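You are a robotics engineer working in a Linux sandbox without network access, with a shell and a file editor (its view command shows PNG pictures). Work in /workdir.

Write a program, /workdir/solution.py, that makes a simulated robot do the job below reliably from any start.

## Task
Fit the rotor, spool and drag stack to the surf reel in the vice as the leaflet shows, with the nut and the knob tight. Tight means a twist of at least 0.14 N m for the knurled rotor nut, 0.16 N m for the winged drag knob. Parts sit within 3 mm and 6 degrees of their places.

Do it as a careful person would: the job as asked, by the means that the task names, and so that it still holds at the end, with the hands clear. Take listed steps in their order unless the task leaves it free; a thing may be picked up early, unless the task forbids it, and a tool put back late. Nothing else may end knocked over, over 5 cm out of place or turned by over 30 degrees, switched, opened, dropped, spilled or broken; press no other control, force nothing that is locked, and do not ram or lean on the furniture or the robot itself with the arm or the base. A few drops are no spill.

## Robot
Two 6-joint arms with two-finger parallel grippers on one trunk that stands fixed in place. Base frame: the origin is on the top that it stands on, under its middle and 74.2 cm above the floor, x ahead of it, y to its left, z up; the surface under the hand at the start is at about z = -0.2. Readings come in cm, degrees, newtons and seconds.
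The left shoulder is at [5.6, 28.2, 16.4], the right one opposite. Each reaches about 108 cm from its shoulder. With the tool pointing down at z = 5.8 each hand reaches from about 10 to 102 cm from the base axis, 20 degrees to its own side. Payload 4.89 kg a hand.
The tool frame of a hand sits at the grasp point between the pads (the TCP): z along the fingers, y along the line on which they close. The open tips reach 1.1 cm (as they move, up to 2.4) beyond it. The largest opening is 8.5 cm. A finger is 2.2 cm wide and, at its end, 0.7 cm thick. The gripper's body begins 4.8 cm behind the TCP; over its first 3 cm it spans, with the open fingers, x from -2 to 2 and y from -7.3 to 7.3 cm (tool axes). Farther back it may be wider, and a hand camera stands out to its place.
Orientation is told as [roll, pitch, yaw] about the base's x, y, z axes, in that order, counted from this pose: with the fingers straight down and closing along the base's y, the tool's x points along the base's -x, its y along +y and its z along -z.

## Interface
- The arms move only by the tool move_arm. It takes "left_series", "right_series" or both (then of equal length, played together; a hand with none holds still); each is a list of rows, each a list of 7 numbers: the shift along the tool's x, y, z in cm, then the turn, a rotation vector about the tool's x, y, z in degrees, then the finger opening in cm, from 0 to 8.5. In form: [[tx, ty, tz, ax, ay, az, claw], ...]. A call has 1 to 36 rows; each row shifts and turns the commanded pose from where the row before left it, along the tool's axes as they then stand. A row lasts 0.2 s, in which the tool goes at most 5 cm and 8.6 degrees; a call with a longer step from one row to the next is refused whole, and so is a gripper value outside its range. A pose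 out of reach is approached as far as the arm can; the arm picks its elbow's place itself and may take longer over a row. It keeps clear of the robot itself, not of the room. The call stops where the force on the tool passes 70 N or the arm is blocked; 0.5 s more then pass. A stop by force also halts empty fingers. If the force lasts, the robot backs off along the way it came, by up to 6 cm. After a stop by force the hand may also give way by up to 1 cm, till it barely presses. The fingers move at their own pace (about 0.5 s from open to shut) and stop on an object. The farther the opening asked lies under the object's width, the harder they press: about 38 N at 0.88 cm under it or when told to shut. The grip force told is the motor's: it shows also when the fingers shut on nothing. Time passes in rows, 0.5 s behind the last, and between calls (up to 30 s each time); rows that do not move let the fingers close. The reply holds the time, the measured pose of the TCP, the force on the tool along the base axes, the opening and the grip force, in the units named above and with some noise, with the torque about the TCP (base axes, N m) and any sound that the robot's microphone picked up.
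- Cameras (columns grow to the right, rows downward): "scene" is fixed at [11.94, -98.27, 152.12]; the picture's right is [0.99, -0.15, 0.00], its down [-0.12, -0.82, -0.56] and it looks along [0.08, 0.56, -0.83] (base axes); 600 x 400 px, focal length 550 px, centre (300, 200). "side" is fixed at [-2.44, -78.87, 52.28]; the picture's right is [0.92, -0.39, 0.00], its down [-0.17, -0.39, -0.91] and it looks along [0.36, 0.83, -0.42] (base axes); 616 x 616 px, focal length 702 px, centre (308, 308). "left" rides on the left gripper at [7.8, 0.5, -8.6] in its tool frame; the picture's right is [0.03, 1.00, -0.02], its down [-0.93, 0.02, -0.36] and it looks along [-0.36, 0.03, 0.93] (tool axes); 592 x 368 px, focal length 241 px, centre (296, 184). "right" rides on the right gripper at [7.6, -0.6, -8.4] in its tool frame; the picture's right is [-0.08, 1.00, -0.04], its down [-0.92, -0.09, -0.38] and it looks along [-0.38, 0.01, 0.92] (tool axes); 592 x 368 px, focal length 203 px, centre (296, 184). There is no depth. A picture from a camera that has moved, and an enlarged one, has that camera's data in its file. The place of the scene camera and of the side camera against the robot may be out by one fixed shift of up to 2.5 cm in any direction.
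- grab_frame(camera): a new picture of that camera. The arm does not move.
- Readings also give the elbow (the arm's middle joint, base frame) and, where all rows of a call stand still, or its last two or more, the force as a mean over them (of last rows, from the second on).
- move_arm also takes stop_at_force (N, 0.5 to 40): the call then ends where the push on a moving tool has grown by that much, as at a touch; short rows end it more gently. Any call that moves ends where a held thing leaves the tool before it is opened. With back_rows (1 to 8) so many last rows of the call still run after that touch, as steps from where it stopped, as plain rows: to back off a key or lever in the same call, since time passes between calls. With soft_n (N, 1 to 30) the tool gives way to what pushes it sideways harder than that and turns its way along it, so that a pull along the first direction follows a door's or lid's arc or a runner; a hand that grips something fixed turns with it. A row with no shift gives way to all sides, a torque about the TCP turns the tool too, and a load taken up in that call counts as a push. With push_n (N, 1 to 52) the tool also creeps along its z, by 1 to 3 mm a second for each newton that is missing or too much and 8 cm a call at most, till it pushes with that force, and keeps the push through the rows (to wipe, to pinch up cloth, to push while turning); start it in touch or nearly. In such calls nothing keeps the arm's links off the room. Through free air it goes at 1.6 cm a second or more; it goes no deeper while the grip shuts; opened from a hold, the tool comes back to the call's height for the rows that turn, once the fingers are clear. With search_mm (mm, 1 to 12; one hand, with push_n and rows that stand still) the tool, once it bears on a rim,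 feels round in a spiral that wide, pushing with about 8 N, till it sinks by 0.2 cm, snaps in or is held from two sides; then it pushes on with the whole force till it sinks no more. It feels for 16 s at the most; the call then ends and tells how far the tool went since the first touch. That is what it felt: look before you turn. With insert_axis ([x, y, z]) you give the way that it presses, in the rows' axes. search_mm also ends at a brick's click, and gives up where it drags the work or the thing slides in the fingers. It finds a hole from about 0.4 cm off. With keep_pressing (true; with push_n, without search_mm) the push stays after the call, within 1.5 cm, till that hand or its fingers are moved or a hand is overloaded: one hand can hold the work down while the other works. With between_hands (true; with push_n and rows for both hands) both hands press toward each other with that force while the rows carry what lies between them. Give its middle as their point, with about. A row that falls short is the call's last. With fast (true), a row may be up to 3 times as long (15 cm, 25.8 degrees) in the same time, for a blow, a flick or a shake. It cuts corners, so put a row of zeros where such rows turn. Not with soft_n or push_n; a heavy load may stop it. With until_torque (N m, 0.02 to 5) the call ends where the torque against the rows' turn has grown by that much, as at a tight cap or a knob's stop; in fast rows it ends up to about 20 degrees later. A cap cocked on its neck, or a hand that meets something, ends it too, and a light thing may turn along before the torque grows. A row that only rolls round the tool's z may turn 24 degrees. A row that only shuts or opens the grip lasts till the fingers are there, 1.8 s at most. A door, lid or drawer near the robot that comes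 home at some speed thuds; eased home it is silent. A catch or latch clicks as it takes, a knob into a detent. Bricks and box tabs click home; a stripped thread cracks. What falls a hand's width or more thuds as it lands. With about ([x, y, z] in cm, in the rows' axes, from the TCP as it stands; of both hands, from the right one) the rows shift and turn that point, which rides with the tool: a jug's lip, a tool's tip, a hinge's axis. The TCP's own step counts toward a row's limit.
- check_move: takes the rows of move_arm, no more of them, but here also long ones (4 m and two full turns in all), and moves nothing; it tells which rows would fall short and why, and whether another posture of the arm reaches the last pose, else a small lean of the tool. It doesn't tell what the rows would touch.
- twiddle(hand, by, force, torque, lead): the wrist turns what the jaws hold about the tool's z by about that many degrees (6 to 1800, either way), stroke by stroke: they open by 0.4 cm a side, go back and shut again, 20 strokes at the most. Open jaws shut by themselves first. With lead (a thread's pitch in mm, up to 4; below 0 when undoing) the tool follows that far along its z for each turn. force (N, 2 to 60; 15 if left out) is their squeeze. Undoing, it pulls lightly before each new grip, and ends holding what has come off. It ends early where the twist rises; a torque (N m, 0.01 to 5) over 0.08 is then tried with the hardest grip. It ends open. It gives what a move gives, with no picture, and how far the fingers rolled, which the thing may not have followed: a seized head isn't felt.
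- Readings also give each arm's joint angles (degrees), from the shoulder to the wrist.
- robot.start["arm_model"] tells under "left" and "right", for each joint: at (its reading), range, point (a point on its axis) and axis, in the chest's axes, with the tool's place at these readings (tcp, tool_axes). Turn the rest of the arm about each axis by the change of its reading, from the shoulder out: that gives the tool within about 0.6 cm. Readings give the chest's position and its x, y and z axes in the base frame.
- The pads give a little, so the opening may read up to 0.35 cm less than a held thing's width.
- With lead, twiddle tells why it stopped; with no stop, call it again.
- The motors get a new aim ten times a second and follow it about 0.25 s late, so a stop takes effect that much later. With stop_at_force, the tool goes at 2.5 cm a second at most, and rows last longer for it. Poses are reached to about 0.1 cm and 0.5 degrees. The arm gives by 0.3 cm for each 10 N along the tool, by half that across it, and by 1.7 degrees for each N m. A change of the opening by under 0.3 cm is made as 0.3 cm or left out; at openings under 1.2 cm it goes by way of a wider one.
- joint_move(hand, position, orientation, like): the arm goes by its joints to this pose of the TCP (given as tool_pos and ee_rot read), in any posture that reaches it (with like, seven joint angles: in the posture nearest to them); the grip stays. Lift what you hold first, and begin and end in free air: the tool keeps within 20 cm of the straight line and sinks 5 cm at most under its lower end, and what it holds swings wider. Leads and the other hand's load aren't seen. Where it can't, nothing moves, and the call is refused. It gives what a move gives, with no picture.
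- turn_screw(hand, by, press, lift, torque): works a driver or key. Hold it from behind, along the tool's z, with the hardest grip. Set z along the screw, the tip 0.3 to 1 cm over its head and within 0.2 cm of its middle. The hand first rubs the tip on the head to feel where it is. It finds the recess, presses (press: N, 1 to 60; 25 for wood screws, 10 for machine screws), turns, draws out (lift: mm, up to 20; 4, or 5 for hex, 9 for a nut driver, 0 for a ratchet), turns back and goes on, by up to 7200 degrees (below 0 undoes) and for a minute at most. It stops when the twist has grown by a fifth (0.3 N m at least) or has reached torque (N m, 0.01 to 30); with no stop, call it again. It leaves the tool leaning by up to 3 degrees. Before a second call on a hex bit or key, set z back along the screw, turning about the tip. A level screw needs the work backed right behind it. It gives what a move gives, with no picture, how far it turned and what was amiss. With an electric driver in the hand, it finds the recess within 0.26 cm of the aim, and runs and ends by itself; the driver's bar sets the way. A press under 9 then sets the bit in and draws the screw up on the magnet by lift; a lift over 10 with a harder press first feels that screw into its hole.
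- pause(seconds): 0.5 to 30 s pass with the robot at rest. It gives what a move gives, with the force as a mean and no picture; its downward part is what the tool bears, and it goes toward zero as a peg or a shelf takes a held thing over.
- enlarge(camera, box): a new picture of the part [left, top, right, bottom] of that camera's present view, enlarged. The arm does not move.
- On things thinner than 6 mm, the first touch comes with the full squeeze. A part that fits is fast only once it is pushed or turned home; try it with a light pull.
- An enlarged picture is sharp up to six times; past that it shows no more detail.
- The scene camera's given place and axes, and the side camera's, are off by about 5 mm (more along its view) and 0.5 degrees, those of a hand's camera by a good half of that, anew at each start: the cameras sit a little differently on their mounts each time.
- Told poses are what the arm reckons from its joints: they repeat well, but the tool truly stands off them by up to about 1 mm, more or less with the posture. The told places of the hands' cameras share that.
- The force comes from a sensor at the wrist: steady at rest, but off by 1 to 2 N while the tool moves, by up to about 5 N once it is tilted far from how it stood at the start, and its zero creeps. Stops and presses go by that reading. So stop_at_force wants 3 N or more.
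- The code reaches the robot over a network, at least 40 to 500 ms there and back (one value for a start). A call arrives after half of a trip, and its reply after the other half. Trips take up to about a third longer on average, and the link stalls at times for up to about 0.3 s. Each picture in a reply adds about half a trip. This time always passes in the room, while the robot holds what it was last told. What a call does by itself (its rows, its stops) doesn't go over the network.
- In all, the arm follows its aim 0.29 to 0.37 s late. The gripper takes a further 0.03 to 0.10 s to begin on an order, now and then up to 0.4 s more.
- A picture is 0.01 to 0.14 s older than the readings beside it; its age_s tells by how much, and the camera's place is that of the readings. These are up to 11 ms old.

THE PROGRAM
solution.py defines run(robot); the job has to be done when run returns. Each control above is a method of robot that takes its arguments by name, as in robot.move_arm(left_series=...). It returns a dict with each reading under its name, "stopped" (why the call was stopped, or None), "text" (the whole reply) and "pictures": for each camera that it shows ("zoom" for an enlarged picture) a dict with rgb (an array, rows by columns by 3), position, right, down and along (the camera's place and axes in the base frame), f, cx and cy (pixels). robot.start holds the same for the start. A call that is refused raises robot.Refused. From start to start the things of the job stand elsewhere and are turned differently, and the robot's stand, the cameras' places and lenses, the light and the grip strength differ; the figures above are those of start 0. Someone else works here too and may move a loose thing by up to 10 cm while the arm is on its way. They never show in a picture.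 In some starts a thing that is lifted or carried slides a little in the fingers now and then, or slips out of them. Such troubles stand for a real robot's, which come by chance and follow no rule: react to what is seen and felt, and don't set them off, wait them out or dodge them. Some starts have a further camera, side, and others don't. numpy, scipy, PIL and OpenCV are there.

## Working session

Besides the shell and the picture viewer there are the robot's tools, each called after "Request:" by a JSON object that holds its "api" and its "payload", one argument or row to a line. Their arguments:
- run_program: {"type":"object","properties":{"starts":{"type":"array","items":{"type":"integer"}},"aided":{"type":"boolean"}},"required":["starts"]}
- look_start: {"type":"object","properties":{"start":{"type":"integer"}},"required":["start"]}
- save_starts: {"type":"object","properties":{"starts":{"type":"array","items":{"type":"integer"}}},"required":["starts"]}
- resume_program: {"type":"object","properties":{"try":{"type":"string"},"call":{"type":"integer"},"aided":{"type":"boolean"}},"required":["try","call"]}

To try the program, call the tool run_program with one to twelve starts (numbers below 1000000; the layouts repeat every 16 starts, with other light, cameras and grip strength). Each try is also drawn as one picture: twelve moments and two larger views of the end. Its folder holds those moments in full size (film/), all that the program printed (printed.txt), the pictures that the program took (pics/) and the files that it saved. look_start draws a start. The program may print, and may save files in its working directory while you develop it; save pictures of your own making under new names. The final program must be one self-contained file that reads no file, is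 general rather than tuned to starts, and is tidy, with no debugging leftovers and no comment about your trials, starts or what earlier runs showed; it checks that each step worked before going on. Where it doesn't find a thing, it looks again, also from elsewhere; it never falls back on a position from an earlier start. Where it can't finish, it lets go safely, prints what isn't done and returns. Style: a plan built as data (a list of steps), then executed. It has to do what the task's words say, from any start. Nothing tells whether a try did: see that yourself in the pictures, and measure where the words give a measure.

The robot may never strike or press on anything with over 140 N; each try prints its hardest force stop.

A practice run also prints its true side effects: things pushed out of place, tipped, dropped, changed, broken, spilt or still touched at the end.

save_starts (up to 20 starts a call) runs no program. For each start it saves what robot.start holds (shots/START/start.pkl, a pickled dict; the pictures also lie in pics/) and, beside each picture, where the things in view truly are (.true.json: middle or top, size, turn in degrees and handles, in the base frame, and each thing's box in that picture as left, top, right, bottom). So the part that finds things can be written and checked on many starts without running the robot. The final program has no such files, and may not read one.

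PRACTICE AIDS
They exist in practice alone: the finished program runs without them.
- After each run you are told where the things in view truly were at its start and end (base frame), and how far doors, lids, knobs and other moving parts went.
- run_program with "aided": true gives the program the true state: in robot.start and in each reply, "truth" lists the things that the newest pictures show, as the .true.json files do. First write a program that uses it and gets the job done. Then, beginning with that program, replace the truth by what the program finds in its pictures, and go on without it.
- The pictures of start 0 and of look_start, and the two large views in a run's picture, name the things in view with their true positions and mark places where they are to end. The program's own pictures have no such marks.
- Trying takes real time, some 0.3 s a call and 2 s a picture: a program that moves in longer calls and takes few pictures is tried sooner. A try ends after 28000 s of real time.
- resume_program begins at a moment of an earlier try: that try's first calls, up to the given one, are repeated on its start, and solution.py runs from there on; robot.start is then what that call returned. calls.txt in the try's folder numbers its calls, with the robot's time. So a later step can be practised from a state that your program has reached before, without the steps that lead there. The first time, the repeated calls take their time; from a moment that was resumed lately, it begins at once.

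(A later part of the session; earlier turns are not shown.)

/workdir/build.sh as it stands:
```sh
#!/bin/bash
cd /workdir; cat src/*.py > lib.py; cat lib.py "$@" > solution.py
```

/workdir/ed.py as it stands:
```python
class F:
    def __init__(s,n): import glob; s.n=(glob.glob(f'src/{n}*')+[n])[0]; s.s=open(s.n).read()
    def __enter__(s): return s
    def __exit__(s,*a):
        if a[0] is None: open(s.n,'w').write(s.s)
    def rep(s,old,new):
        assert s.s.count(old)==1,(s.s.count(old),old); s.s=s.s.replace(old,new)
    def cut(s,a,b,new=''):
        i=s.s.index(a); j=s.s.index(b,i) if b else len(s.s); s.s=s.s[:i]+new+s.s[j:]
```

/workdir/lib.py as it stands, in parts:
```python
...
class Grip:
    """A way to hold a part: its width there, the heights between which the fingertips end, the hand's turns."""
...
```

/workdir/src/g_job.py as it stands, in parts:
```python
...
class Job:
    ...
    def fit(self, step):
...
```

```bash
cd /workdir && sed -n 1,313p src/b2_parts.py
```

```text
# ---------------------------------------------------------------- the parts

ALL, NEAR, FAR = 0, 1, -1


@dataclass(frozen=True)
class Edge:
    """An edge of a part: points on it, their tangents, the side on which a camera sees it, its unevenness."""
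    points: np.ndarray
    tangents: np.ndarray
    side: int = ALL
    rough: float = 0.0
    end: int = ALL   # 1 if it is seen only from the part's top end, -1 if only from its foot

    def seen_from(self, eye):
        sights = unit(eye - self.points)
        facing = (np.cross(self.tangents, Z) * sights).sum(1)
        seen = ((self.side == ALL) | (self.side * facing > 0.05)) & ((self.end == ALL) | (self.end * sights[:, 2] > 0.1))
        return self.points[seen], self.tangents[seen]


@dataclass(frozen=True)
class Flanks:
    """The two outlines of a round or oval body: points along its middle, and its radii there along x, y and z."""
    points: np.ndarray
    radii: np.ndarray
    rough: float = 0.0

    def seen_from(self, eye):
        out = self.radii * unit(self.radii * np.cross(np.gradient(self.points, axis=0), eye - self.points))
        flanks = np.array([self.points + out, self.points - out])
        return flanks.reshape(-1, 3), unit(np.gradient(flanks, axis=1)).reshape(-1, 3)


def barrel(radius, low, high, rough=0.0):
    return Flanks(np.linspace(Z * low, Z * high, int(7 * (high - low)) + 2), np.array([radius, radius, 0]), rough)


def ring(radius, height, side=ALL, rough=0.0, end=ALL):
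    out = level(np.arange(0, 360, 6 / radius ** 0.5))
    return Edge(out * radius + Z * height, np.cross(Z, out), side, rough, end)


def drum_edges(radius, low, high, under=(), over=(), rough=0.02):
    """The edges of a drum from any side. An end face that is in plain view is given by the radii of the rings on it."""
    edges = [ring(radius, low, NEAR, rough), ring(radius, high, NEAR, rough), barrel(radius, low + .05, high - .05, rough)]
    for end, height, radii in ((-1, low, under), (1, high, over)):
        edges += [ring(r, height, FAR if r == radius else ALL, rough, end) for r in radii]
    return tuple(edges)


def curve(points, side=ALL, rough=0.0):
    return Edge(points, unit(np.gradient(points, axis=0)), side, rough)


def rotor_arm(side):
    end = level(np.arange(0, 360, 15)) * [.65, .34, 0] + [0, 3.76 * side, 5.4]
    middles = np.linspace([0, 3.72 * side, 2], [0, 3.76 * side, 5.3], 25)
    return Flanks(middles, np.linspace([.93, .38, 0], [.65, .34, 0], 25)), curve(end, FAR)


def rectangle(x, y, middle, side):
    corners = np.array([[x, -y, 0], [x, y, 0], [-x, y, 0], [-x, -y, 0]]) + middle
    return [curve(np.linspace(a, b, int(8 * norm(b - a)))[1:-1], side) for a, b in zip(corners, np.roll(corners, -1, 0))]


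@dataclass(frozen=True)
class Colour:
    """A range of colours: the hue with its spread, and bounds for saturation and brightness."""
    hue: float = 0
    spread: float = 180
    saturation: tuple = (0, 1)
    brightness: tuple = (30, 1000)

    def likeness(self, hsv):
        """1 for colours in the range, falling off to 0 outside it."""
        hue, saturation, brightness = np.moveaxis(hsv, -1, 0)
        off = (np.maximum(np.abs(wrap(hue - self.hue)) - self.spread, 0) / 6,
               (saturation - np.clip(saturation, *self.saturation)) / 0.08,
               (brightness - np.clip(brightness, *self.brightness)) / 20)
        return np.exp(-sum(v ** 2 for v in off))


RED = Colour(0, 12, (.6, 1))
ORANGE = Colour(10, 14, (.42, 1))
COPPER = Colour(30, 8, (.42, 1))
GOLD = Colour(45, 13, (.25, 1))
LIME = Colour(66, 10, (.35, 1))
GREEN = Colour(150, 20, (.3, 1))
BLUE = Colour(226, 20, (.3, 1))
BLACK = Colour(saturation=(0, .35), brightness=(0, 85))
DARK = Colour(saturation=(0, .35), brightness=(0, 110))
SILVER = Colour(saturation=(0, .16), brightness=(95, 1000))
PALE = Colour(saturation=(0, .2))
SEAL = Colour(345, 40, (.1, 1))


@dataclass(frozen=True)
class Band:
    """A flat ring of one colour on a part."""
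    inner: float
    outer: float
    height: float
    colour: Colour

    def seen_from(self, _):
        return np.concatenate([ring(radius, self.height).points for radius in np.linspace(self.inner, self.outer, 5)[1:-1]])


@dataclass(frozen=True)
class Belt:
    """A stretch of one colour round a part's side."""
    outer: float
    low: float
    high: float
    colour: Colour

    def seen_from(self, eye):
        points = np.concatenate([ring(self.outer, height).points for height in np.linspace(self.low, self.high, 5)[1:-1]])
        return points[unit(points[:, :2]) @ unit(eye[:2]) > 0.5]


@dataclass(frozen=True)
class Grip:
    """A way to hold a part: its width there, the heights between which the fingertips end, the hand's turns."""
    width: float
    low: float
    high: float = np.inf
    yaws: tuple = tuple(range(0, 360, 10))
    aside: tuple = (0, 0)
    demerit: float = 0.0
    floor: float = -0.47   # how low the corners of slanting pads may come
    ahead: float = 0.5     # how far towards those corners the hold may be

    def tool(self, yaw, tilt, floor):
        """The tool's pose in the part's frame, or None if the fingertips cannot get low enough above this floor."""
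        ahead = np.clip(tilt / 40, -self.ahead, self.ahead)
        height = max(self.low, max(floor, self.floor) + (1.1 - abs(ahead)) * abs(np.sin(np.radians(tilt))))
        if height > self.high:
            return None
        return hand_down([*self.aside, height], yaw) @ turn(Y * tilt) @ shift([ahead, 0, -finger_reach(self.width)])


class Pinch(Grip):
    """A hold on a thin part that lies flat, where only the low corners of slanting pads get down beside it."""

    def tool(self, yaw, tilt, floor):
        if floor < -0.3 or not 30 <= abs(tilt) <= 40:
            return None
        return hand_down(Z * self.low, yaw) @ turn(Y * tilt) @ shift([np.sign(tilt), 0, -finger_reach(self.width)])


class Dab(Grip):
    """Shut fingertips set on top of a part, to drag it out of a place where they cannot get round it."""

    def tool(self, yaw, tilt, floor):
        return hand_down([*self.aside, self.low], yaw) @ turn(Y * tilt) @ shift([np.sign(tilt), 0, -finger_reach(0)])


@dataclass(frozen=True, eq=False)
class Part:
    name: str
    radius: float
    height: float
    edges: tuple
    bands: tuple = ()
    grips: tuple = ()
    shape: np.ndarray = None
    yaws: tuple = (0,)           # the turns about its bore in which it looks different
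    telltales: tuple = ()        # further bands on it or round it, which tell it from things of like look
    recognised_at: float = .56   # how well outline and colours together have to match
    stance: np.ndarray = field(default_factory=lambda: np.eye(4))   # the frame of edges and bands in this one
    swing: np.ndarray = None     # the turn of the hand, either way, after which it comes to rest nearer to upright

    @property
    def toppled(self):
        return tilt_of(self.stance) > 0

    @property
    def on_its_side(self):
        return 0 < tilt_of(self.stance) < 170

    @property
    def footing(self):
        """Half the width of what it stands on."""
        return 0.5 if self.on_its_side else self.bands[0].outer

    def lying(self, middle, edges, bands, holds, width=None, tilt=90, swing=Y * 90):
        """The part on its side, with its middle at this height, as a thing of its own whose frame stands upright."""
        stance = shift(Z * middle) @ turn(Y * tilt) @ shift(-Z * self.height / 2)
        grips = tuple(Grip(width or 2 * middle, z - .6, z - .25, (0, 180), (x, 0), demerit=.3 * rank)
                      for rank, (x, _, z) in enumerate(carry(stance, np.outer(holds, Z))))
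        return replace(self, radius=np.hypot(self.radius, self.height / 2), height=2 * middle, edges=edges, bands=bands,
                       grips=grips, shape=None, yaws=tuple(range(0, 360, 12)), telltales=(), stance=stance, swing=swing)

    def upturned(self, edges, bands, grip, swing=Y * 90):
        """The part upside down, as a thing of its own whose frame stands upright on the bench."""
        stance = shift(Z * self.height) @ turn(X * 180)
        return replace(self, edges=edges, bands=bands, grips=(grip,), yaws=(0,), telltales=(), stance=stance, swing=swing)

    @cached_property
    def body(self):
        return drum(self.radius, 0, self.height) if self.shape is None else self.shape

    @cached_property
    def dabs(self):
        """The dabs as far off its middle as they may be without tipping it."""
        asides = 0.75 * max(self.radius - 0.65 * self.height, 0) * level(np.arange(0, 360, 90))[:, :2]
        return tuple(Dab(0, self.height + .35, aside=aside, demerit=3.3) for aside in asides)

    def middle(self, pose):
        return carry(pose, Z * self.height / 2)


def drag_disc(name, colour, **more):
    return Part(name, 1.65, .15, (ring(1.64, .13, FAR), ring(1.64, .06, NEAR, .02), ring(.37, .13, rough=.02)),
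                (Band(.35, 1.65, .15, colour),), RIM_GRIPS, **more)


RIM_GRIPS = Grip(3.28, -.35, -.2), Grip(3.28, -.35, -.2, demerit=1.2, ahead=.8), Pinch(3.28, .2, demerit=2)
BEARING = Part(
    "pinion bearing", 1.1, .8,
    (ring(.93, .81), ring(.70, .81), ring(1.08, .8, FAR), ring(1.1, .02, NEAR)),
    (Band(.93, 1.1, .8, SILVER), Band(.7, .93, .8, SEAL), Band(.52, .7, .8, SILVER)), (Grip(2.2, .25, .55),))
CLUTCH = Part(
    "roller clutch", 1.4, 1.55,
    (ring(1.35, 1.2, rough=.05), ring(1.25, 1.2, rough=.02), ring(.75, 1.53, FAR), ring(.75, 1.2, NEAR), ring(.6, 1.55)),
    (Band(.75, 1.34, 1.2, SILVER), Band(.54, .75, 1.5, GOLD)), (Grip(2.72, .45, .8),))
HOOD = Part(
    "clutch hood", 1.9, 1.85,
    (ring(1.9, 1.78), ring(.81, 1.79, NEAR), ring(1.9, .04, NEAR), barrel(1.9, .1, 1.7)),
    (Band(.8, 1.9, 1.8, ORANGE),), (Grip(3.8, .9, 1.3),))
BAIL = Flanks(level(np.arange(-75, 76, 3)) @ [[3.84, 0, .65], Y * 4.12, Z] + [.23, 0, 5.19], np.full(3, .07), .02)
ROTOR = Part(
    "surf reel rotor", 4.3, 5.8,
    (ring(2.7, 2.04, FAR), ring(2.68, 0, NEAR), ring(.51, 1.89, NEAR), ring(.68, 2.17), BAIL,
     *rotor_arm(1), *rotor_arm(-1)),
    (Band(.58, 2.7, 2.2, BLUE),), tuple(Grip(.89, 4, 4.5, (0, 180), (0, y)) for y in (3.87, -3.87)),
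    np.concatenate([drum(2.7, 0, 2.2), rod((0, 3.8, 1), (0, 3.8, 5.3), .6), rod((0, -3.8, 1), (0, -3.8, 5.3), .6),
                    balls(BAIL.points, .15)]), tuple(range(0, 360, 10)), recognised_at=.35)
NUT = Part(
    "knurled rotor nut", 1.1, 1.4,
    (ring(1.08, 1.4, rough=.03), ring(.65, 1.4), ring(1.08, 0, NEAR, .03), barrel(1.09, .1, 1.3)),
    (Band(.58, 1.08, 1.4, GOLD),), (Grip(2.2, .5, 1),), telltales=(Band(1.55, 1.9, .8, PALE),))
CLICK = Part(
    "click wheel", 1.1, .8,
    (ring(1.05, .8, rough=.06), ring(.455, .8), ring(.33, .68, FAR)),
    (Band(.42, 1.03, .8, GREEN),), (Grip(2.2, .2, .55),))
SPOOL = Part(
    "surf reel spool", 3.05, 4.35,
    (ring(2.96, 4.16), ring(1.85, 4.35), ring(3.05, .02, NEAR), ring(.31, 2.34)),
    (Band(1.86, 2.98, 4.3, SILVER),), (Grip(5.9, 3.4, 3.8),))
CARBON = drag_disc("carbon drag disc", BLACK, telltales=(Band(1.7, 2.1, .15, Colour(brightness=(70, 1000))),))
STEEL = drag_disc("steel drag disc", SILVER)
BRONZE = drag_disc("bronze drag disc", COPPER, recognised_at=.35)
PLATE = Part(
    "pressure plate", 1.65, .6,
    (ring(1.65, .18, FAR), ring(1.65, .08, NEAR, .02), ring(.88, .58, rough=.02), ring(.38, .58, rough=.02)),
    (Band(.35, 1.65, .3, RED),), RIM_GRIPS)
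KNOB = Part(
    "winged drag knob", 2.1, 2.3,
    (ring(1.81, .95), ring(1.54, .95), ring(2.1, .79, FAR), ring(2.09, .62, NEAR), *rectangle(1.85, .47, Z * 2.22, FAR)),
    (Band(1.81, 2.1, .9, BLACK), Band(1.5, 1.81, .95, GOLD)),
    (*(Grip(.98, 1.25, 1.8, (0, 180), (x, 0), .4 * x * x, floor=1.2) for x in (0, 1, -1, 1.6, -1.6)),
     Grip(3.7, 1.25, 1.8, (90, 270), demerit=.4, floor=1.1), Grip(4.2, .35, .55, demerit=.8)),
    yaws=tuple(range(0, 180, 10)), telltales=(Band(.5, 1.3, .95, Colour(saturation=(0, .3))),), recognised_at=.3)

# How the parts look and are held when they have fallen over.
CLUTCH_RACE = drum_edges(1.36, 0, 1.2, (1.36, .62), (1.36,), rough=.04)
CLUTCH_SLEEVE = drum_edges(.75, 1.2, 1.55, (), (.75, .6))[1:]
HOOD_SHELL = drum_edges(1.9, .02, 1.78, (1.9, 1.6), (1.9, .81))
ROTOR_HUB = drum_edges(2.69, 0, 2.04, (2.68, 2.2), (2.7, .68, .51))
SPOOL_SIDE = (*drum_edges(3.05, 0, 1.85, (3.05, 2.75)), *drum_edges(2.96, 4.03, 4.16, (), (2.96, 1.85)),
              barrel(2.62, 2.3, 3.8, .03))
SPOOL_UNDERSIDE = ring(3.05, .02, FAR), ring(2.72, .05, NEAR, .03), ring(1.8, 2.1, rough=.03), ring(.31, 2.34)
PLATE_UNDERSIDE = drum_edges(1.65, 0, .18, (1.65, .38))
KNOB_UNDERSIDE = (ring(2.09, .62, FAR), ring(2.1, .79, NEAR), ring(1.27, 0, NEAR, .02), ring(1.27, .5, NEAR, .02),
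                  ring(.3, .13, FAR, .02))
TOPPLED = {
    BEARING: [BEARING.lying(1.1, drum_edges(1.1, 0, .8, *[(1.1, .93, .7)] * 2), (Belt(1.1, 0, .8, SILVER),), [.4])],
    CLUTCH: [CLUTCH.lying(1.38, CLUTCH_RACE + CLUTCH_SLEEVE, (Belt(1.36, 0, 1.2, SILVER),), [.6]),
             CLUTCH.upturned(CLUTCH_RACE, (Band(.75, 1.34, 0, SILVER), Band(.54, .75, 0, SILVER)), Grip(2.72, .7, 1.1))],
    HOOD: [HOOD.lying(1.9, HOOD_SHELL, (Belt(1.9, 0, 1.7, ORANGE),), [1]),
           HOOD.upturned(HOOD_SHELL, (Band(1.2, 1.9, 0, ORANGE),), Grip(3.8, .9, 1.3))],
    ROTOR: [replace(replace(ROTOR, height=2.1).lying(2.7, ROTOR_HUB, (Belt(2.7, 0, 2, BLUE),), [], swing=X * 56),
                    grips=(Grip(2.1, 4.1, 4.6, (90, 270)),))],
    NUT: [NUT.lying(1.1, drum_edges(1.08, 0, 1.4, *[(1.08, .65)] * 2, .03), (Belt(1.08, 0, 1.4, GOLD),), [.7, 1])],
    CLICK: [CLICK.lying(1.1, drum_edges(1.05, 0, .8, *[(1.05, .455)] * 2, .05), (Belt(1.05, 0, .8, GREEN),), [.4, .9])],
    SPOOL: [SPOOL.lying(3, SPOOL_SIDE, (Belt(2.62, 2.3, 3.9, LIME),), [3.7], width=5.9, tilt=92),
            SPOOL.upturned(SPOOL_UNDERSIDE, (Band(2.7, 3.05, 0, GOLD),), Grip(6.1, 3.2, 3.7))],
    PLATE: [PLATE.upturned(PLATE_UNDERSIDE, (Band(.4, 1.65, 0, RED),), Grip(3.28, .25, .4, ahead=.9), Y * 104)],
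    KNOB: [KNOB.lying(1.26, KNOB_UNDERSIDE, (Band(.5, 2, .3, DARK),), [.7], width=4.2, tilt=137, swing=Y * 104),
           KNOB.upturned(KNOB_UNDERSIDE, (Band(.5, 2, .3, DARK),), Grip(4.2, 1, 1.3), Y * 105)],
}

# The reel's frame has its origin at the tip of the shaft and x towards the vice.
SHAFT_HEIGHT = 16.6
SHAFT = Part("shaft", 2, 0, (ring(2, -7.61), ring(1.22, -7.61), ring(.5, -7.99, NEAR), barrel(.5, -7.2, -5.3),
                             ring(.3, -3.78, NEAR), barrel(.3, -3.6, -1.3), ring(.12, 0)))
VICE = Part("vice", 0, 0, tuple(rectangle(3.4, 4.5, [10.6, 0, .6 - SHAFT_HEIGHT], ALL)))
REEL_MARKS = ((BLUE, 0, -10.6), (BLUE, 1.5, -10.6), (BLUE, 4.5, -10.3), (BLUE, 6, -9.8), (BLUE, 7.5, -9.3),
              (GOLD, 0, -6.3), (GOLD, 0, -4.8))   # colour, x, z
REEL_SHAPE = moved(shift(-Z * SHAFT_HEIGHT), np.concatenate([
    *(rod((-.5, 0, z), (1.4, 0, z), 1.9) for z in (3.4, 4.8, 6.2)), drum(2, 7, 9),                      # body
    rod((3, 0, 5.6), (9.5, 0, 7.9), .6), rod((9.5, 0, 7), (9.5, 0, 10.6), .8),                          # stem, foot
    rod((.9, -1.7, 5.4), (.9, 2.1, 5.4), .8), rod((.9, 2.4, 5.4), (.9, 3.7, 5.4), .55),                 # axle
    rod((.9, 3.8, 5.4), (-4.6, 4.8, 2.9), .35), rod((-4.6, 4.8, 2.9), (-4.6, 6, 2.9), .4),              # crank
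    rod((-4.6, 7, 2.9), (-4.6, 7.5, 2.9), 1.25),                                                        # its knob
    block((7.2, 14), (-4.5, 4.5), (0, .6)), balls(grid([8.2, 13.1], [-3.6, 3.6], [.6]), .5),            # plate, bolts
    block((8.3, 13), (-2.6, 2.6), (.6, 9)),                                                             # jaws
    rod((11.8, -3, 7), (11.8, -5, 7), .7), rod((11.8, -4.9, 4), (11.8, -4.9, 10), .35)]))               # screw
```

```bash
cd /workdir && cat t68.py && python t68.py 2>&1 | tail -70
```

```text
# 'slid' fits against the truth; shallow stops at the shaft
import re,glob,numpy as np
num=r'\[([^\]]*)\]'
def P(l):
    m=re.search(r'support=(\S+) colour=(\S+) .* at '+num+r' tilt (\S+) yaw \S+ TRUE '+num+r' (\S+) tilt (\S+)',l)
    if not m: return None
    at=np.array(m[3].split(),float);tr=np.array(m[5].split(','),float)
    return float(m[1]),float(m[2]),round(float(np.linalg.norm(at[:2]-tr)),2),round(float(m[4])-float(m[7]))
for f in sorted(glob.glob('runs/0[3-6]*/printed.txt')):
    if int(f[5:8])<35: continue
    L=open(f).read().split('\n');last=-9
    for i,l in enumerate(L):
        part=lambda:next((x.split()[-2]+' '+x.split()[-1] for x in L[i:] if x.startswith('Done')),'?')
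        if '] slid' in l and P(l) and P(L[i-1]):
            a,b=P(L[i-1]),P(l)
            if a!=b and (abs(a[2]-b[2])>.12 or abs(a[3]-b[3])>3): print(f[5:-12],part(),'held',a,'slid',b,'GOOD' if b[2]+abs(b[3])/20<a[2]+abs(a[3])/20 else 'BAD')
035_start137 pinion bearing. held (0.41, 0.47, 0.14, 2) slid (0.96, 0.88, 0.01, 0) GOOD
035_start137 click wheel. held (0.53, 0.98, 0.1, 0) slid (0.87, 0.99, 0.05, 7) BAD
035_start137 drag knob. held (0.57, 0.36, 0.1, 2) slid (0.66, 0.14, 0.88, 28) BAD
035_start137 drag knob. held (0.57, 0.11, 0.34, -27) slid (0.62, 0.13, 0.3, -22) GOOD
035_start137 drag knob. held (0.59, 0.12, 0.33, -21) slid (0.87, 0.37, 0.48, -1) GOOD
037_start133 reel rotor. held (0.61, 1.0, 0.56, -2) slid (0.85, 1.0, 0.71, -1) BAD
037_start140 reel spool. held (0.54, 1.0, 0.22, -1) slid (0.73, 1.0, 0.03, 0) GOOD
039_start134 reel rotor. held (0.19, 0.29, 1.29, -17) slid (0.31, 0.32, 1.38, -10) GOOD
040_start149 drag knob. held (0.42, 0.19, 0.25, -1) slid (0.47, 0.01, 1.84, 22) BAD
040_start149 drag knob. held (0.55, 0.03, 1.23, -24) slid (0.55, 0.2, 0.19, -10) GOOD
040_start152 pinion bearing. held (0.39, 0.59, 0.22, 1) slid (0.8, 0.94, 0.07, 0) GOOD
040_start156 drag knob. held (0.44, 0.0, 0.04, 2) slid (0.5, 0.0, 0.65, 10) BAD
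040_start159 drag knob. held (0.49, 0.27, 0.23, 2) slid (0.61, 0.36, 0.04, 8) BAD
050_start3001 click wheel. held (0.63, 0.99, 0.16, 0) slid (0.89, 0.99, 0.02, 1) GOOD
050_start3014 drag knob. held (0.61, 0.3, 0.07, 1) slid (0.63, 0.3, 0.57, 3) BAD
051_start172 drag knob. held (0.32, 0.0, 0.11, 2) slid (0.54, 0.02, 0.8, 14) BAD
052_start184 click wheel. held (0.47, 0.84, 0.11, 0) slid (0.9, 0.99, 0.3, 4) BAD
064_start6013 reel spool. held (0.37, 0.98, 0.3, 2) slid (0.77, 1.0, 0.09, 0) GOOD
068_start204 drag knob. held (0.41, 0.0, 0.11, 2) slid (0.47, 0.0, 0.75, 10) BAD
068_start204 drag knob. held (0.38, 0.0, 0.45, -10) slid (0.38, 0.09, 2.49, 14) BAD
068_start204 drag knob. held (0.39, 0.0, 0.56, -10) slid (0.41, 0.06, 2.6, 15) BAD
068_start204 drag knob. held (0.41, 0.1, 0.09, 2) slid (0.54, 0.1, 0.61, 20) BAD
068_start207 reel rotor. held (0.2, 0.58, 0.97, -13) slid (0.33, 0.54, 0.57, -4) GOOD
068_start7008 reel rotor. held (0.64, 1.0, 0.64, -1) slid (0.8, 1.0, 0.77, 0) BAD
```

```bash
cd /workdir && python - <<'E'
from ed import F
with F('g') as f:
    f.rep("            now, support = max((now, support), slid, key=lambda fit: fit[1])\n","            now, support = slid if slid[1] > 0.7 else (now, support)\n")
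    f.rep("(-0.13 if grounded else -0.3)","(-0.09 if grounded else -0.3)")
with F('b2') as f:
    f.rep("Grip(.98, 1.25, 1.8, (0, 180), (x, 0), .4 * x * x, floor=1.2)","Grip(.98, 1.38, 1.85, (0, 180), (x, 0), .4 * x * x, floor=1.28)")
E
grep -n "entered or\|foot_height(arm) < -0.2" src/g_job.py; grep -h "down " runs/06[3-8]*/printed.txt | grep -o "down [a-z ]*.*foot=[^ ]*" | awk '{print}' | sort | uniq -c | sort -k2 | head -0; python - <<'E'
import glob,re
import collections
d=collections.defaultdict(list)
for f in sorted(glob.glob('/workdir/runs/0[4-6]*/printed.txt')):
    L=open(f).read().split('\n')
    for i,l in enumerate(L):
        if '] down' in l and 'hit=' in l:
            part=next((' '.join(x.split()[-3:]) for x in L[i:] if x.startswith('Done')),'?')
            m=re.search(r'foot=(\S+)',l)
            ft=float(m[1])
            if ft>-0.35:
                d[part].append((round(ft,2),f[14:-12],'S' if '] searched' in L[i+1] else '', re.search(r'foot=(\S+)',L[i+1])[1] if '] searched' in L[i+1] else ''))
for k,v in d.items(): print(k,sorted(v))
E
```

```text
470:            if entered or self.foot_height(arm) < -0.2:
carbon drag disc. [(-0.34, '052_start181', '', ''), (-0.33, '040_start152', '', ''), (-0.33, '050_start4073', '', ''), (-0.33, '051_start4025', '', ''), (-0.33, '051_start4073', '', ''), (-0.33, '051_start4121', '', ''), (-0.33, '064_start4089', '', ''), (-0.33, '064_start4089', '', ''), (-0.32, '040_start148', '', ''), (-0.32, '050_start4073', '', ''), (-0.32, '051_start171', '', ''), (-0.32, '051_start4121', '', ''), (-0.31, '040_start149', '', ''), (-0.31, '040_start158', '', ''), (-0.31, '051_start3001', '', ''), (-0.31, '052_start4025', '', ''), (-0.31, '052_start9', '', ''), (-0.31, '063_start6272', '', ''), (-0.3, '050_start4025', '', ''),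 (-0.3, '050_start4073', '', ''), (-0.3, '052_start9', '', ''), (-0.3, '064_start6028', '', ''), (-0.29, '050_start4025', '', ''), (-0.29, '052_start4025', '', ''), (-0.29, '052_start9', '', ''), (-0.28, '040_start149', '', ''), (-0.28, '050_start3001', '', ''), (-0.28, '051_start165', '', ''), (-0.28, '051_start4121', '', ''), (-0.28, '064_start6013', '', ''), (-0.28, '064_start6028', '', ''), (-0.27, '043_start2001', '', ''), (-0.27, '051_start171', '', ''), (-0.27, '051_start4073', '', ''), (-0.27, '052_start180', '', ''), (-0.27, '068_start204', '', ''), (-0.26, '040_start144', '', ''), (-0.26, '040_start156', '', ''), (-0.26, '040_start159', '', ''), (-0.26, '052_start181', '', ''), (-0.25, '040_start144', '', ''), (-0.25, '052_start186', '', ''), (-0.25, '064_start6023', 'S', '-0.5'), (-0.25, '065_start6010', 'S', '-0.39'), (-0.24, '040_start148', '', ''), (-0.24, '050_start3001', '', ''), (-0.24, '051_start3001', '', ''), (-0.24, '052_start180', '', ''), (-0.24, '052_start4025', '', ''), (-0.24, '063_start176', '', ''), (-0.24, '063_start6208', '', ''), (-0.24, '064_start6014', '', ''), (-0.23, '040_start145', '', ''), (-0.23, '040_start149', '', ''), (-0.23, '051_start166', 'S', '-0.52'), (-0.23, '051_start3001', '', ''), (-0.22, '051_start172', '', ''), (-0.22, '051_start4025', '', ''), (-0.22, '063_start6208', '', ''), (-0.22, '063_start6208', '', ''), (-0.22, '064_start6013', '', ''), (-0.21, '050_start4025', '', ''), (-0.21, '051_start169', '', ''), (-0.21, '051_start4025', '', ''), (-0.21, '063_start6208', '', ''), (-0.21, '065_start6010', '', ''), (-0.2, '052_start189', '', ''), (-0.2, '063_start6208', '', ''), (-0.18, '051_start3001', '', ''), (-0.15, '052_start189', 'S', '-0.2'), (-0.15, '063_start6208', '', ''), (-0.14, '052_start189', 'S', '-0.19'), (-0.13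, '051_start3001', '', ''), (-0.13, '063_start6208', '', ''), (-0.12, '051_start3001', '', ''), (-0.12, '051_start3001', '', ''), (-0.12, '063_start6208', '', ''), (-0.12, '063_start6208', '', ''), (-0.12, '063_start6208', '', ''), (-0.12, '063_start6208', '', ''), (-0.1, '051_start3001', '', ''), (-0.09, '063_start6208', '', ''), (-0.08, '063_start6208', '', ''), (-0.05, '051_start3001', '', ''), (-0.05, '051_start3001', '', ''), (-0.04, '050_start3001', '', ''), (-0.02, '051_start3001', '', ''), (0.06, '050_start3001', '', ''), (0.06, '050_start3001', '', ''), (0.06, '050_start3001', '', ''), (0.07, '050_start3001', '', '')]
bronze drag disc. [(-0.34, '040_start148', '', ''), (-0.34, '051_start160', '', ''), (-0.34, '052_start180', '', ''), (-0.34, '052_start186', '', ''), (-0.34, '052_start4025', '', ''), (-0.33, '051_start165', '', ''), (-0.33, '051_start4073', '', ''), (-0.33, '052_start9', '', ''), (-0.32, '040_start144', '', ''), (-0.31, '051_start169', '', ''), (-0.31, '064_start4089', '', ''), (-0.3, '052_start189', '', ''), (-0.3, '068_start204', '', ''), (-0.29, '064_start6028', '', ''), (-0.28, '051_start166', '', ''), (-0.28, '068_start7008', '', ''), (-0.26, '051_start3001', '', ''), (-0.25, '063_start6208', '', ''), (-0.24, '040_start156', '', ''), (-0.24, '052_start177', '', ''), (-0.23, '063_start6208', '', ''), (-0.23, '063_start6208', '', ''), (-0.22, '051_start171', '', ''), (-0.21, '064_start6008', '', ''), (-0.2, '051_start4025', '', ''), (-0.17, '050_start3001', '', ''), (-0.16, '063_start176', '', '')]
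winged drag knob. [(-0.34, '040_start147', '', ''), (-0.31, '063_start6208', '', ''), (-0.3, '051_start172', '', ''), (-0.27, '051_start4121', '', ''), (-0.22, '040_start156', '', ''), (-0.22, '052_start181', '', ''), (-0.15, '068_start204', 'S', '-0.18'), (-0.14, '068_start204', '', ''), (-0.14, '068_start204', 'S', '-0.16'), (-0.14, '068_start204', 'S', '-0.18'), (-0.13, '068_start204', 'S', '-0.16'), (-0.06, '050_start3014', '', ''), (-0.05, '040_start149', '', '')]
the pressure plate. [(-0.34, '052_start4025', '', ''), (-0.34, '052_start9', '', ''), (-0.3, '063_start6272', '', ''), (-0.28, '050_start4025', '', ''), (-0.28, '051_start174', '', ''), (-0.27, '052_start177', '', ''), (-0.26, '063_start6208', '', ''), (-0.25, '051_start3001', '', ''), (-0.25, '051_start4121', '', ''), (-0.25, '063_start6208', '', ''), (-0.24, '040_start156', '', ''), (-0.22, '043_start2009', '', ''), (-0.22, '051_start169', '', ''), (-0.22, '051_start4025', '', ''), (-0.21, '040_start149', '', ''), (-0.21, '051_start166', '', ''), (-0.21, '052_start189', '', ''), (-0.2, '051_start4025', '', ''), (-0.16, '051_start4025', '', ''), (-0.14, '051_start172', '', ''), (-0.14, '051_start4025', '', ''), (-0.14, '051_start4025', '', ''), (-0.07, '052_start184', '', ''), (-0.04, '052_start184', 'S', '-0.1'), (-0.02, '050_start4025', '', ''), (0.0, '050_start4025', '', ''), (0.01, '050_start4025', '', ''), (0.01, '050_start4025', '', ''), (0.01, '052_start184', 'S', '-0.03'), (0.04, '050_start4025', '', ''), (0.06, '050_start4025', '', ''), (0.07, '050_start4025', '', ''), (0.07, '052_start184', 'S', '0.01'), (0.08, '050_start4025', '', '')]
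steel drag disc. [(-0.34, '051_start160', '', ''), (-0.33, '051_start174', '', ''), (-0.31, '051_start4121', '', ''), (-0.31, '052_start4025', '', ''), (-0.3, '052_start184', '', ''), (-0.29, '063_start176', '', ''), (-0.28, '050_start3001', '', ''), (-0.27, '051_start4073', '', ''), (-0.27, '068_start7008', '', ''), (-0.25, '050_start4025', '', ''), (-0.25, '052_start189', '', ''), (-0.23, '043_start2001', '', ''), (-0.23, '051_start3001', '', ''), (-0.21, '063_start6208', '', ''), (-0.2, '040_start157', '', ''), (-0.17, '052_start9', '', ''), (-0.16, '051_start4025', '', ''), (-0.16, '068_start206', '', ''), (-0.15, '051_start4025', '', '')]
the click wheel. [(-0.3, '050_start4073', '', ''), (-0.3, '068_start207', '', ''), (-0.29, '040_start159', '', ''), (-0.27, '063_start6272', '', ''), (-0.25, '051_start160', '', ''), (-0.25, '052_start189', '', ''), (-0.23, '050_start3001', '', ''), (-0.23, '063_start176', '', ''), (-0.21, '051_start3001', '', ''), (0.12, '052_start184', '', '')]
? [(-0.07, '050_start3001', '', ''), (-0.06, '050_start3001', '', ''), (-0.06, '050_start3001', '', ''), (-0.06, '050_start3001', '', ''), (-0.05, '050_start3001', '', ''), (-0.05, '050_start3001', '', ''), (-0.04, '050_start3001', '', ''), (-0.04, '050_start3001', '', ''), (-0.04, '050_start3001', '', ''), (-0.03, '050_start3001', '', ''), (-0.03, '050_start3001', '', ''), (-0.03, '050_start3001', '', ''), (-0.03, '050_start3001', '', ''), (-0.03, '050_start3001', '', ''), (-0.02, '050_start3001', '', ''), (-0.02, '050_start3001', '', ''), (-0.02, '050_start3001', '', ''), (-0.01, '050_start3001', '', ''), (-0.01, '050_start3001', '', ''), (-0.01, '050_start3001', '', ''), (-0.01, '050_start3001', '', ''), (-0.01, '050_start3001', '', ''), (0.0, '050_start3001', '', ''), (-0.0, '050_start3001',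 '', ''), (0.0, '050_start3001', '', ''), (0.01, '050_start3001', '', ''), (0.01, '050_start3001', '', ''), (0.01, '050_start3001', '', ''), (0.01, '050_start3001', '', ''), (0.01, '050_start3001', '', ''), (0.01, '050_start3001', '', ''), (0.02, '050_start3001', '', ''), (0.03, '050_start3001', '', ''), (0.04, '050_start3001', '', ''), (0.05, '050_start3001', '', ''), (0.05, '050_start3001', '', ''), (0.05, '050_start3001', '', ''), (0.05, '050_start3001', '', ''), (0.05, '050_start3001', '', ''), (0.06, '050_start3001', '', ''), (0.07, '050_start3001', '', ''), (0.09, '050_start3001', '', ''), (0.1, '050_start3001', '', ''), (0.15, '050_start3001', '', '')]
```

```bash
cd /workdir && ./build.sh x_trace.py && python -c "import ast;ast.parse(open('solution.py').read())"
```

```text
(no output)
```

Request:
{"api": "run_program", "payload": {
  "starts": [6208,204,7008,149],
  "aided": true
}}

```text
start 6208: the program ran to its end; ended at 1235 s after 664 calls; force stops 0; side effects: none; picture: runs/070_start6208/film.png
truly, at the start (base frame, cm): pinion bearing middle [17.7, 38.8, 1.2], turned -33.0 degrees; roller clutch middle [27.3, 46.0, 0.8], turned -152.0 degrees; clutch hood middle [31.7, 13.0, 0.9], turned -1.0 degrees; surf reel rotor middle [33.2, 32.5, 3.7], turned 160.0 degrees; click wheel middle [37.8, 60.2, 0.4], turned 13.0 degrees; surf reel spool middle [19.3, 29.5, 3.0], turned -43.0 degrees; carbon drag disc middle [23.8, 63.4, 1.7], turned -92.0 degrees; steel drag disc middle [22.3, 69.8, 1.7], turned 109.0 degrees; carbon drag disc middle [29.1, 71.4, 1.7], turned -87.0 degrees; bronze drag disc middle [20.8, 76.4, 1.7], turned 98.0 degrees; carbon drag disc middle [30.6, 65.0, 1.7], turned 118.0 degrees; pressure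 plate middle [27.6, 78.0, 1.9], turned -63.0 degrees; knurled rotor nut middle [20.6, 45.0, 0.7], turned 18.0 degrees; winged drag knob middle [31.0, 88.6, 1.1], turned -111.0 degrees; leaflet middle [58.0, -14.0, 13.3], turned -83.0 degrees; worn brown gear middle [29.8, 4.6, 0.7], turned -96.0 degrees
truly, at the end (base frame, cm): pinion bearing middle [22.8, 49.3, 9.0], turned -50.0 degrees; roller clutch middle [22.8, 49.2, 10.2], turned -146.0 degrees; clutch hood middle [22.8, 49.2, 9.9], turned 162.0 degrees; surf reel rotor middle [23.6, 49.3, 12.2], turned -83.0 degrees; click wheel middle [22.8, 49.2, 13.2], turned -56.0 degrees; surf reel spool middle [22.8, 49.3, 13.6], turned 22.0 degrees; carbon drag disc middle [22.9, 49.2, 14.7], turned -24.0 degrees; steel drag disc middle [22.8, 49.2, 14.2], turned 137.0 degrees; carbon drag disc middle [22.8, 49.2, 14.1], turned -33.0 degrees; bronze drag disc middle [22.9, 49.3, 14.5], turned 167.0 degrees; carbon drag disc middle [22.8, 49.2, 14.4], turned -161.0 degrees; pressure plate middle [22.9, 49.2, 15.0], turned -29.0 degrees; knurled rotor nut middle [22.8, 49.2, 12.1], turned 63.0 degrees; winged drag knob middle [22.8, 49.2, 16.6], turned -91.0 degrees

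start 204: the program ran to its end; ended at 1352 s after 698 calls; force stops 0; side effects: none; picture: runs/070_start204/film.png
truly, at the start (base frame, cm): pinion bearing middle [15.9, -19.6, 0.3], turned 171.0 degrees; roller clutch middle [13.5, 7.2, -0.1], turned 173.0 degrees; clutch hood middle [27.2, -17.0, 0.9], turned 130.0 degrees; surf reel rotor middle [34.0, -12.0, 2.8], turned 26.0 degrees; click wheel middle [39.5, 35.3, -0.5], turned -113.0 degrees; surf reel spool middle [22.9, -12.5, 2.1], turned -179.0 degrees; carbon drag disc middle [36.9, 18.8, 0.8], turned -112.0 degrees; steel drag disc middle [35.9, 12.1, 0.8], turned -117.0 degrees; carbon drag disc middle [31.0, 26.5, 0.8], turned -116.0 degrees; bronze drag disc middle [30.0, 19.9, 0.8], turned 72.0 degrees; carbon drag disc middle [29.0, 13.2, 0.8], turned -118.0 degrees; pressure plate middle [38.0, 25.4, 1.0], turned 70.0 degrees; knurled rotor nut middle [23.8, 16.5, 0.6], turned 40.0 degrees; winged drag knob middle [5.6, 10.7, 0.3], turned 29.0 degrees; leaflet middle [56.5, 8.4, 12.4], turned -80.0 degrees; white parts board middle [30.4, 19.8, 0.1], turned -99.0 degrees
truly, at the end (base frame, cm): pinion bearing middle [26.9, -0.2, 8.1], turned 170.0 degrees; roller clutch middle [26.9, -0.1, 9.3], turned 172.0 degrees; clutch hood middle [26.8, -0.1, 9.1], turned 139.0 degrees; surf reel rotor middle [27.6, -0.1, 11.3], turned -82.0 degrees; click wheel middle [26.9, -0.2, 12.3], turned -52.0 degrees; surf reel spool middle [26.9, -0.2, 12.7], turned 144.0 degrees; carbon drag disc middle [26.9, -0.2, 13.5], turned -86.0 degrees; steel drag disc middle [26.9, -0.2, 13.3], turned -113.0 degrees; carbon drag disc middle [26.9, -0.2, 13.8], turned -121.0 degrees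; bronze drag disc middle [26.9, -0.2, 13.6], turned -167.0 degrees; carbon drag disc middle [26.9, -0.2, 13.2], turned -93.0 degrees; pressure plate middle [26.9, -0.2, 14.2], turned 66.0 degrees; knurled rotor nut middle [26.9, -0.2, 11.2], turned 89.0 degrees; winged drag knob middle [26.9, -0.2, 15.7], turned 29.0 degrees

start 7008: the program ran to its end; ended at 1254 s after 699 calls; force stops 0; side effects: none; picture: runs/070_start7008/film.png
truly, at the start (base frame, cm): pinion bearing middle [23.6, -10.8, 0.9], turned -33.0 degrees; roller clutch middle [33.2, -3.6, 0.5], turned -152.0 degrees; clutch hood middle [37.7, -36.6, 0.6], turned -1.0 degrees; surf reel rotor middle [39.2, -17.2, 3.4], turned 160.0 degrees; click wheel middle [43.8, 10.5, 0.1], turned 13.0 degrees; surf reel spool middle [25.3, -20.1, 2.6], turned -43.0 degrees; carbon drag disc middle [29.8, 13.8, 1.4], turned -92.0 degrees; steel drag disc middle [28.2, 20.2, 1.4], turned 109.0 degrees; carbon drag disc middle [35.1, 21.8, 1.4], turned -87.0 degrees; bronze drag disc middle [26.7, 26.8, 1.4], turned 98.0 degrees; carbon drag disc middle [36.6, 15.3, 1.4], turned 118.0 degrees; pressure plate middle [33.6, 28.4, 1.6], turned -63.0 degrees; knurled rotor nut middle [26.6, -4.6, 0.4], turned 18.0 degrees; winged drag knob middle [36.9, 38.9, 0.8], turned -111.0 degrees; leaflet middle [60.1, 1.0, 12.9], turned -81.0 degrees; white parts board middle [28.6, 20.4, 0.6], turned -77.0 degrees
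truly, at the end (base frame, cm): pinion bearing middle [28.8, -0.4, 8.7], turned -29.0 degrees; roller clutch middle [28.8, -0.4, 9.9], turned -155.0 degrees; clutch hood middle [28.9, -0.3, 9.6], turned -12.0 degrees; surf reel rotor middle [29.6, -0.3, 11.9], turned -83.0 degrees; click wheel middle [28.8, -0.4, 12.9], turned 37.0 degrees; surf reel spool middle [28.8, -0.4, 13.3], turned 5.0 degrees; carbon drag disc middle [28.8, -0.4, 13.7], turned -130.0 degrees; steel drag disc middle [28.8, -0.4, 13.9], turned 52.0 degrees; carbon drag disc middle [28.8, -0.4, 14.0], turned -139.0 degrees; bronze drag disc middle [28.8, -0.4, 14.2], turned 26.0 degrees; carbon drag disc middle [28.8, -0.4, 14.3], turned -174.0 degrees; pressure plate middle [28.8, -0.4, 14.7], turned -74.0 degrees; knurled rotor nut middle [28.8, -0.4, 11.8], turned 8.0 degrees; winged drag knob middle [28.8, -0.4, 16.2], turned -106.0 degrees

start 149: the program ran to its end; ended at 1399 s after 687 calls; force stops 0; side effects: none; picture: runs/070_start149/film.png
truly, at the start (base frame, cm): pinion bearing middle [22.6, 14.8, 1.3], turned -94.0 degrees; roller clutch middle [44.5, -9.4, 0.5], turned 143.0 degrees; clutch hood middle [38.8, -0.9, 1.5], turned 151.0 degrees; surf reel rotor middle [9.4, 20.8, 2.6], turned 60.0 degrees; click wheel middle [15.0, 30.9, 0.1], turned -125.0 degrees; surf reel spool middle [28.5, -1.5, 2.7], turned -120.0 degrees; carbon drag disc middle [39.0, 41.7, 1.4], turned -83.0 degrees; steel drag disc middle [37.7, 48.3, 1.4], turned 96.0 degrees; carbon drag disc middle [30.9, 46.9, 1.4], turned -79.0 degrees; bronze drag disc middle [32.0, 40.4, 1.4], turned -60.0 degrees; carbon drag disc middle [29.6, 53.5, 1.4], turned 92.0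 degrees; pressure plate middle [36.4, 54.9, 1.6], turned 106.0 degrees; knurled rotor nut middle [29.0, 60.9, 0.4], turned 129.0 degrees; winged drag knob middle [21.7, 23.7, 0.9], turned 164.0 degrees; white parts board middle [29.4, 6.5, 0.5], turned -94.0 degrees; leaflet middle [54.3, 24.0, 13.0], turned -91.0 degrees
truly, at the end (base frame, cm): pinion bearing middle [27.8, 25.3, 8.7], turned -84.0 degrees; roller clutch middle [27.9, 25.3, 9.9], turned 141.0 degrees; clutch hood middle [27.9, 25.3, 9.7], turned 141.0 degrees; surf reel rotor middle [28.6, 25.3, 11.9], turned -91.0 degrees; click wheel middle [27.8, 25.2, 12.9], turned -141.0 degrees; surf reel spool middle [27.8, 25.3, 13.3], turned 32.0 degrees; carbon drag disc middle [27.8, 25.2, 14.1], turned -88.0 degrees; steel drag disc middle [27.8, 25.2, 13.9], turned 107.0 degrees; carbon drag disc middle [27.8, 25.3, 13.8], turned -133.0 degrees; bronze drag disc middle [27.8, 25.3, 14.2], turned -77.0 degrees; carbon drag disc middle [27.8, 25.3, 14.4], turned 90.0 degrees; pressure plate middle [27.8, 25.2, 14.8], turned -13.0 degrees; knurled rotor nut middle [27.8, 25.3, 11.8], turned 161.0 degrees; winged drag knob middle [27.8, 25.3, 16.3], turned 154.0 degrees
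```

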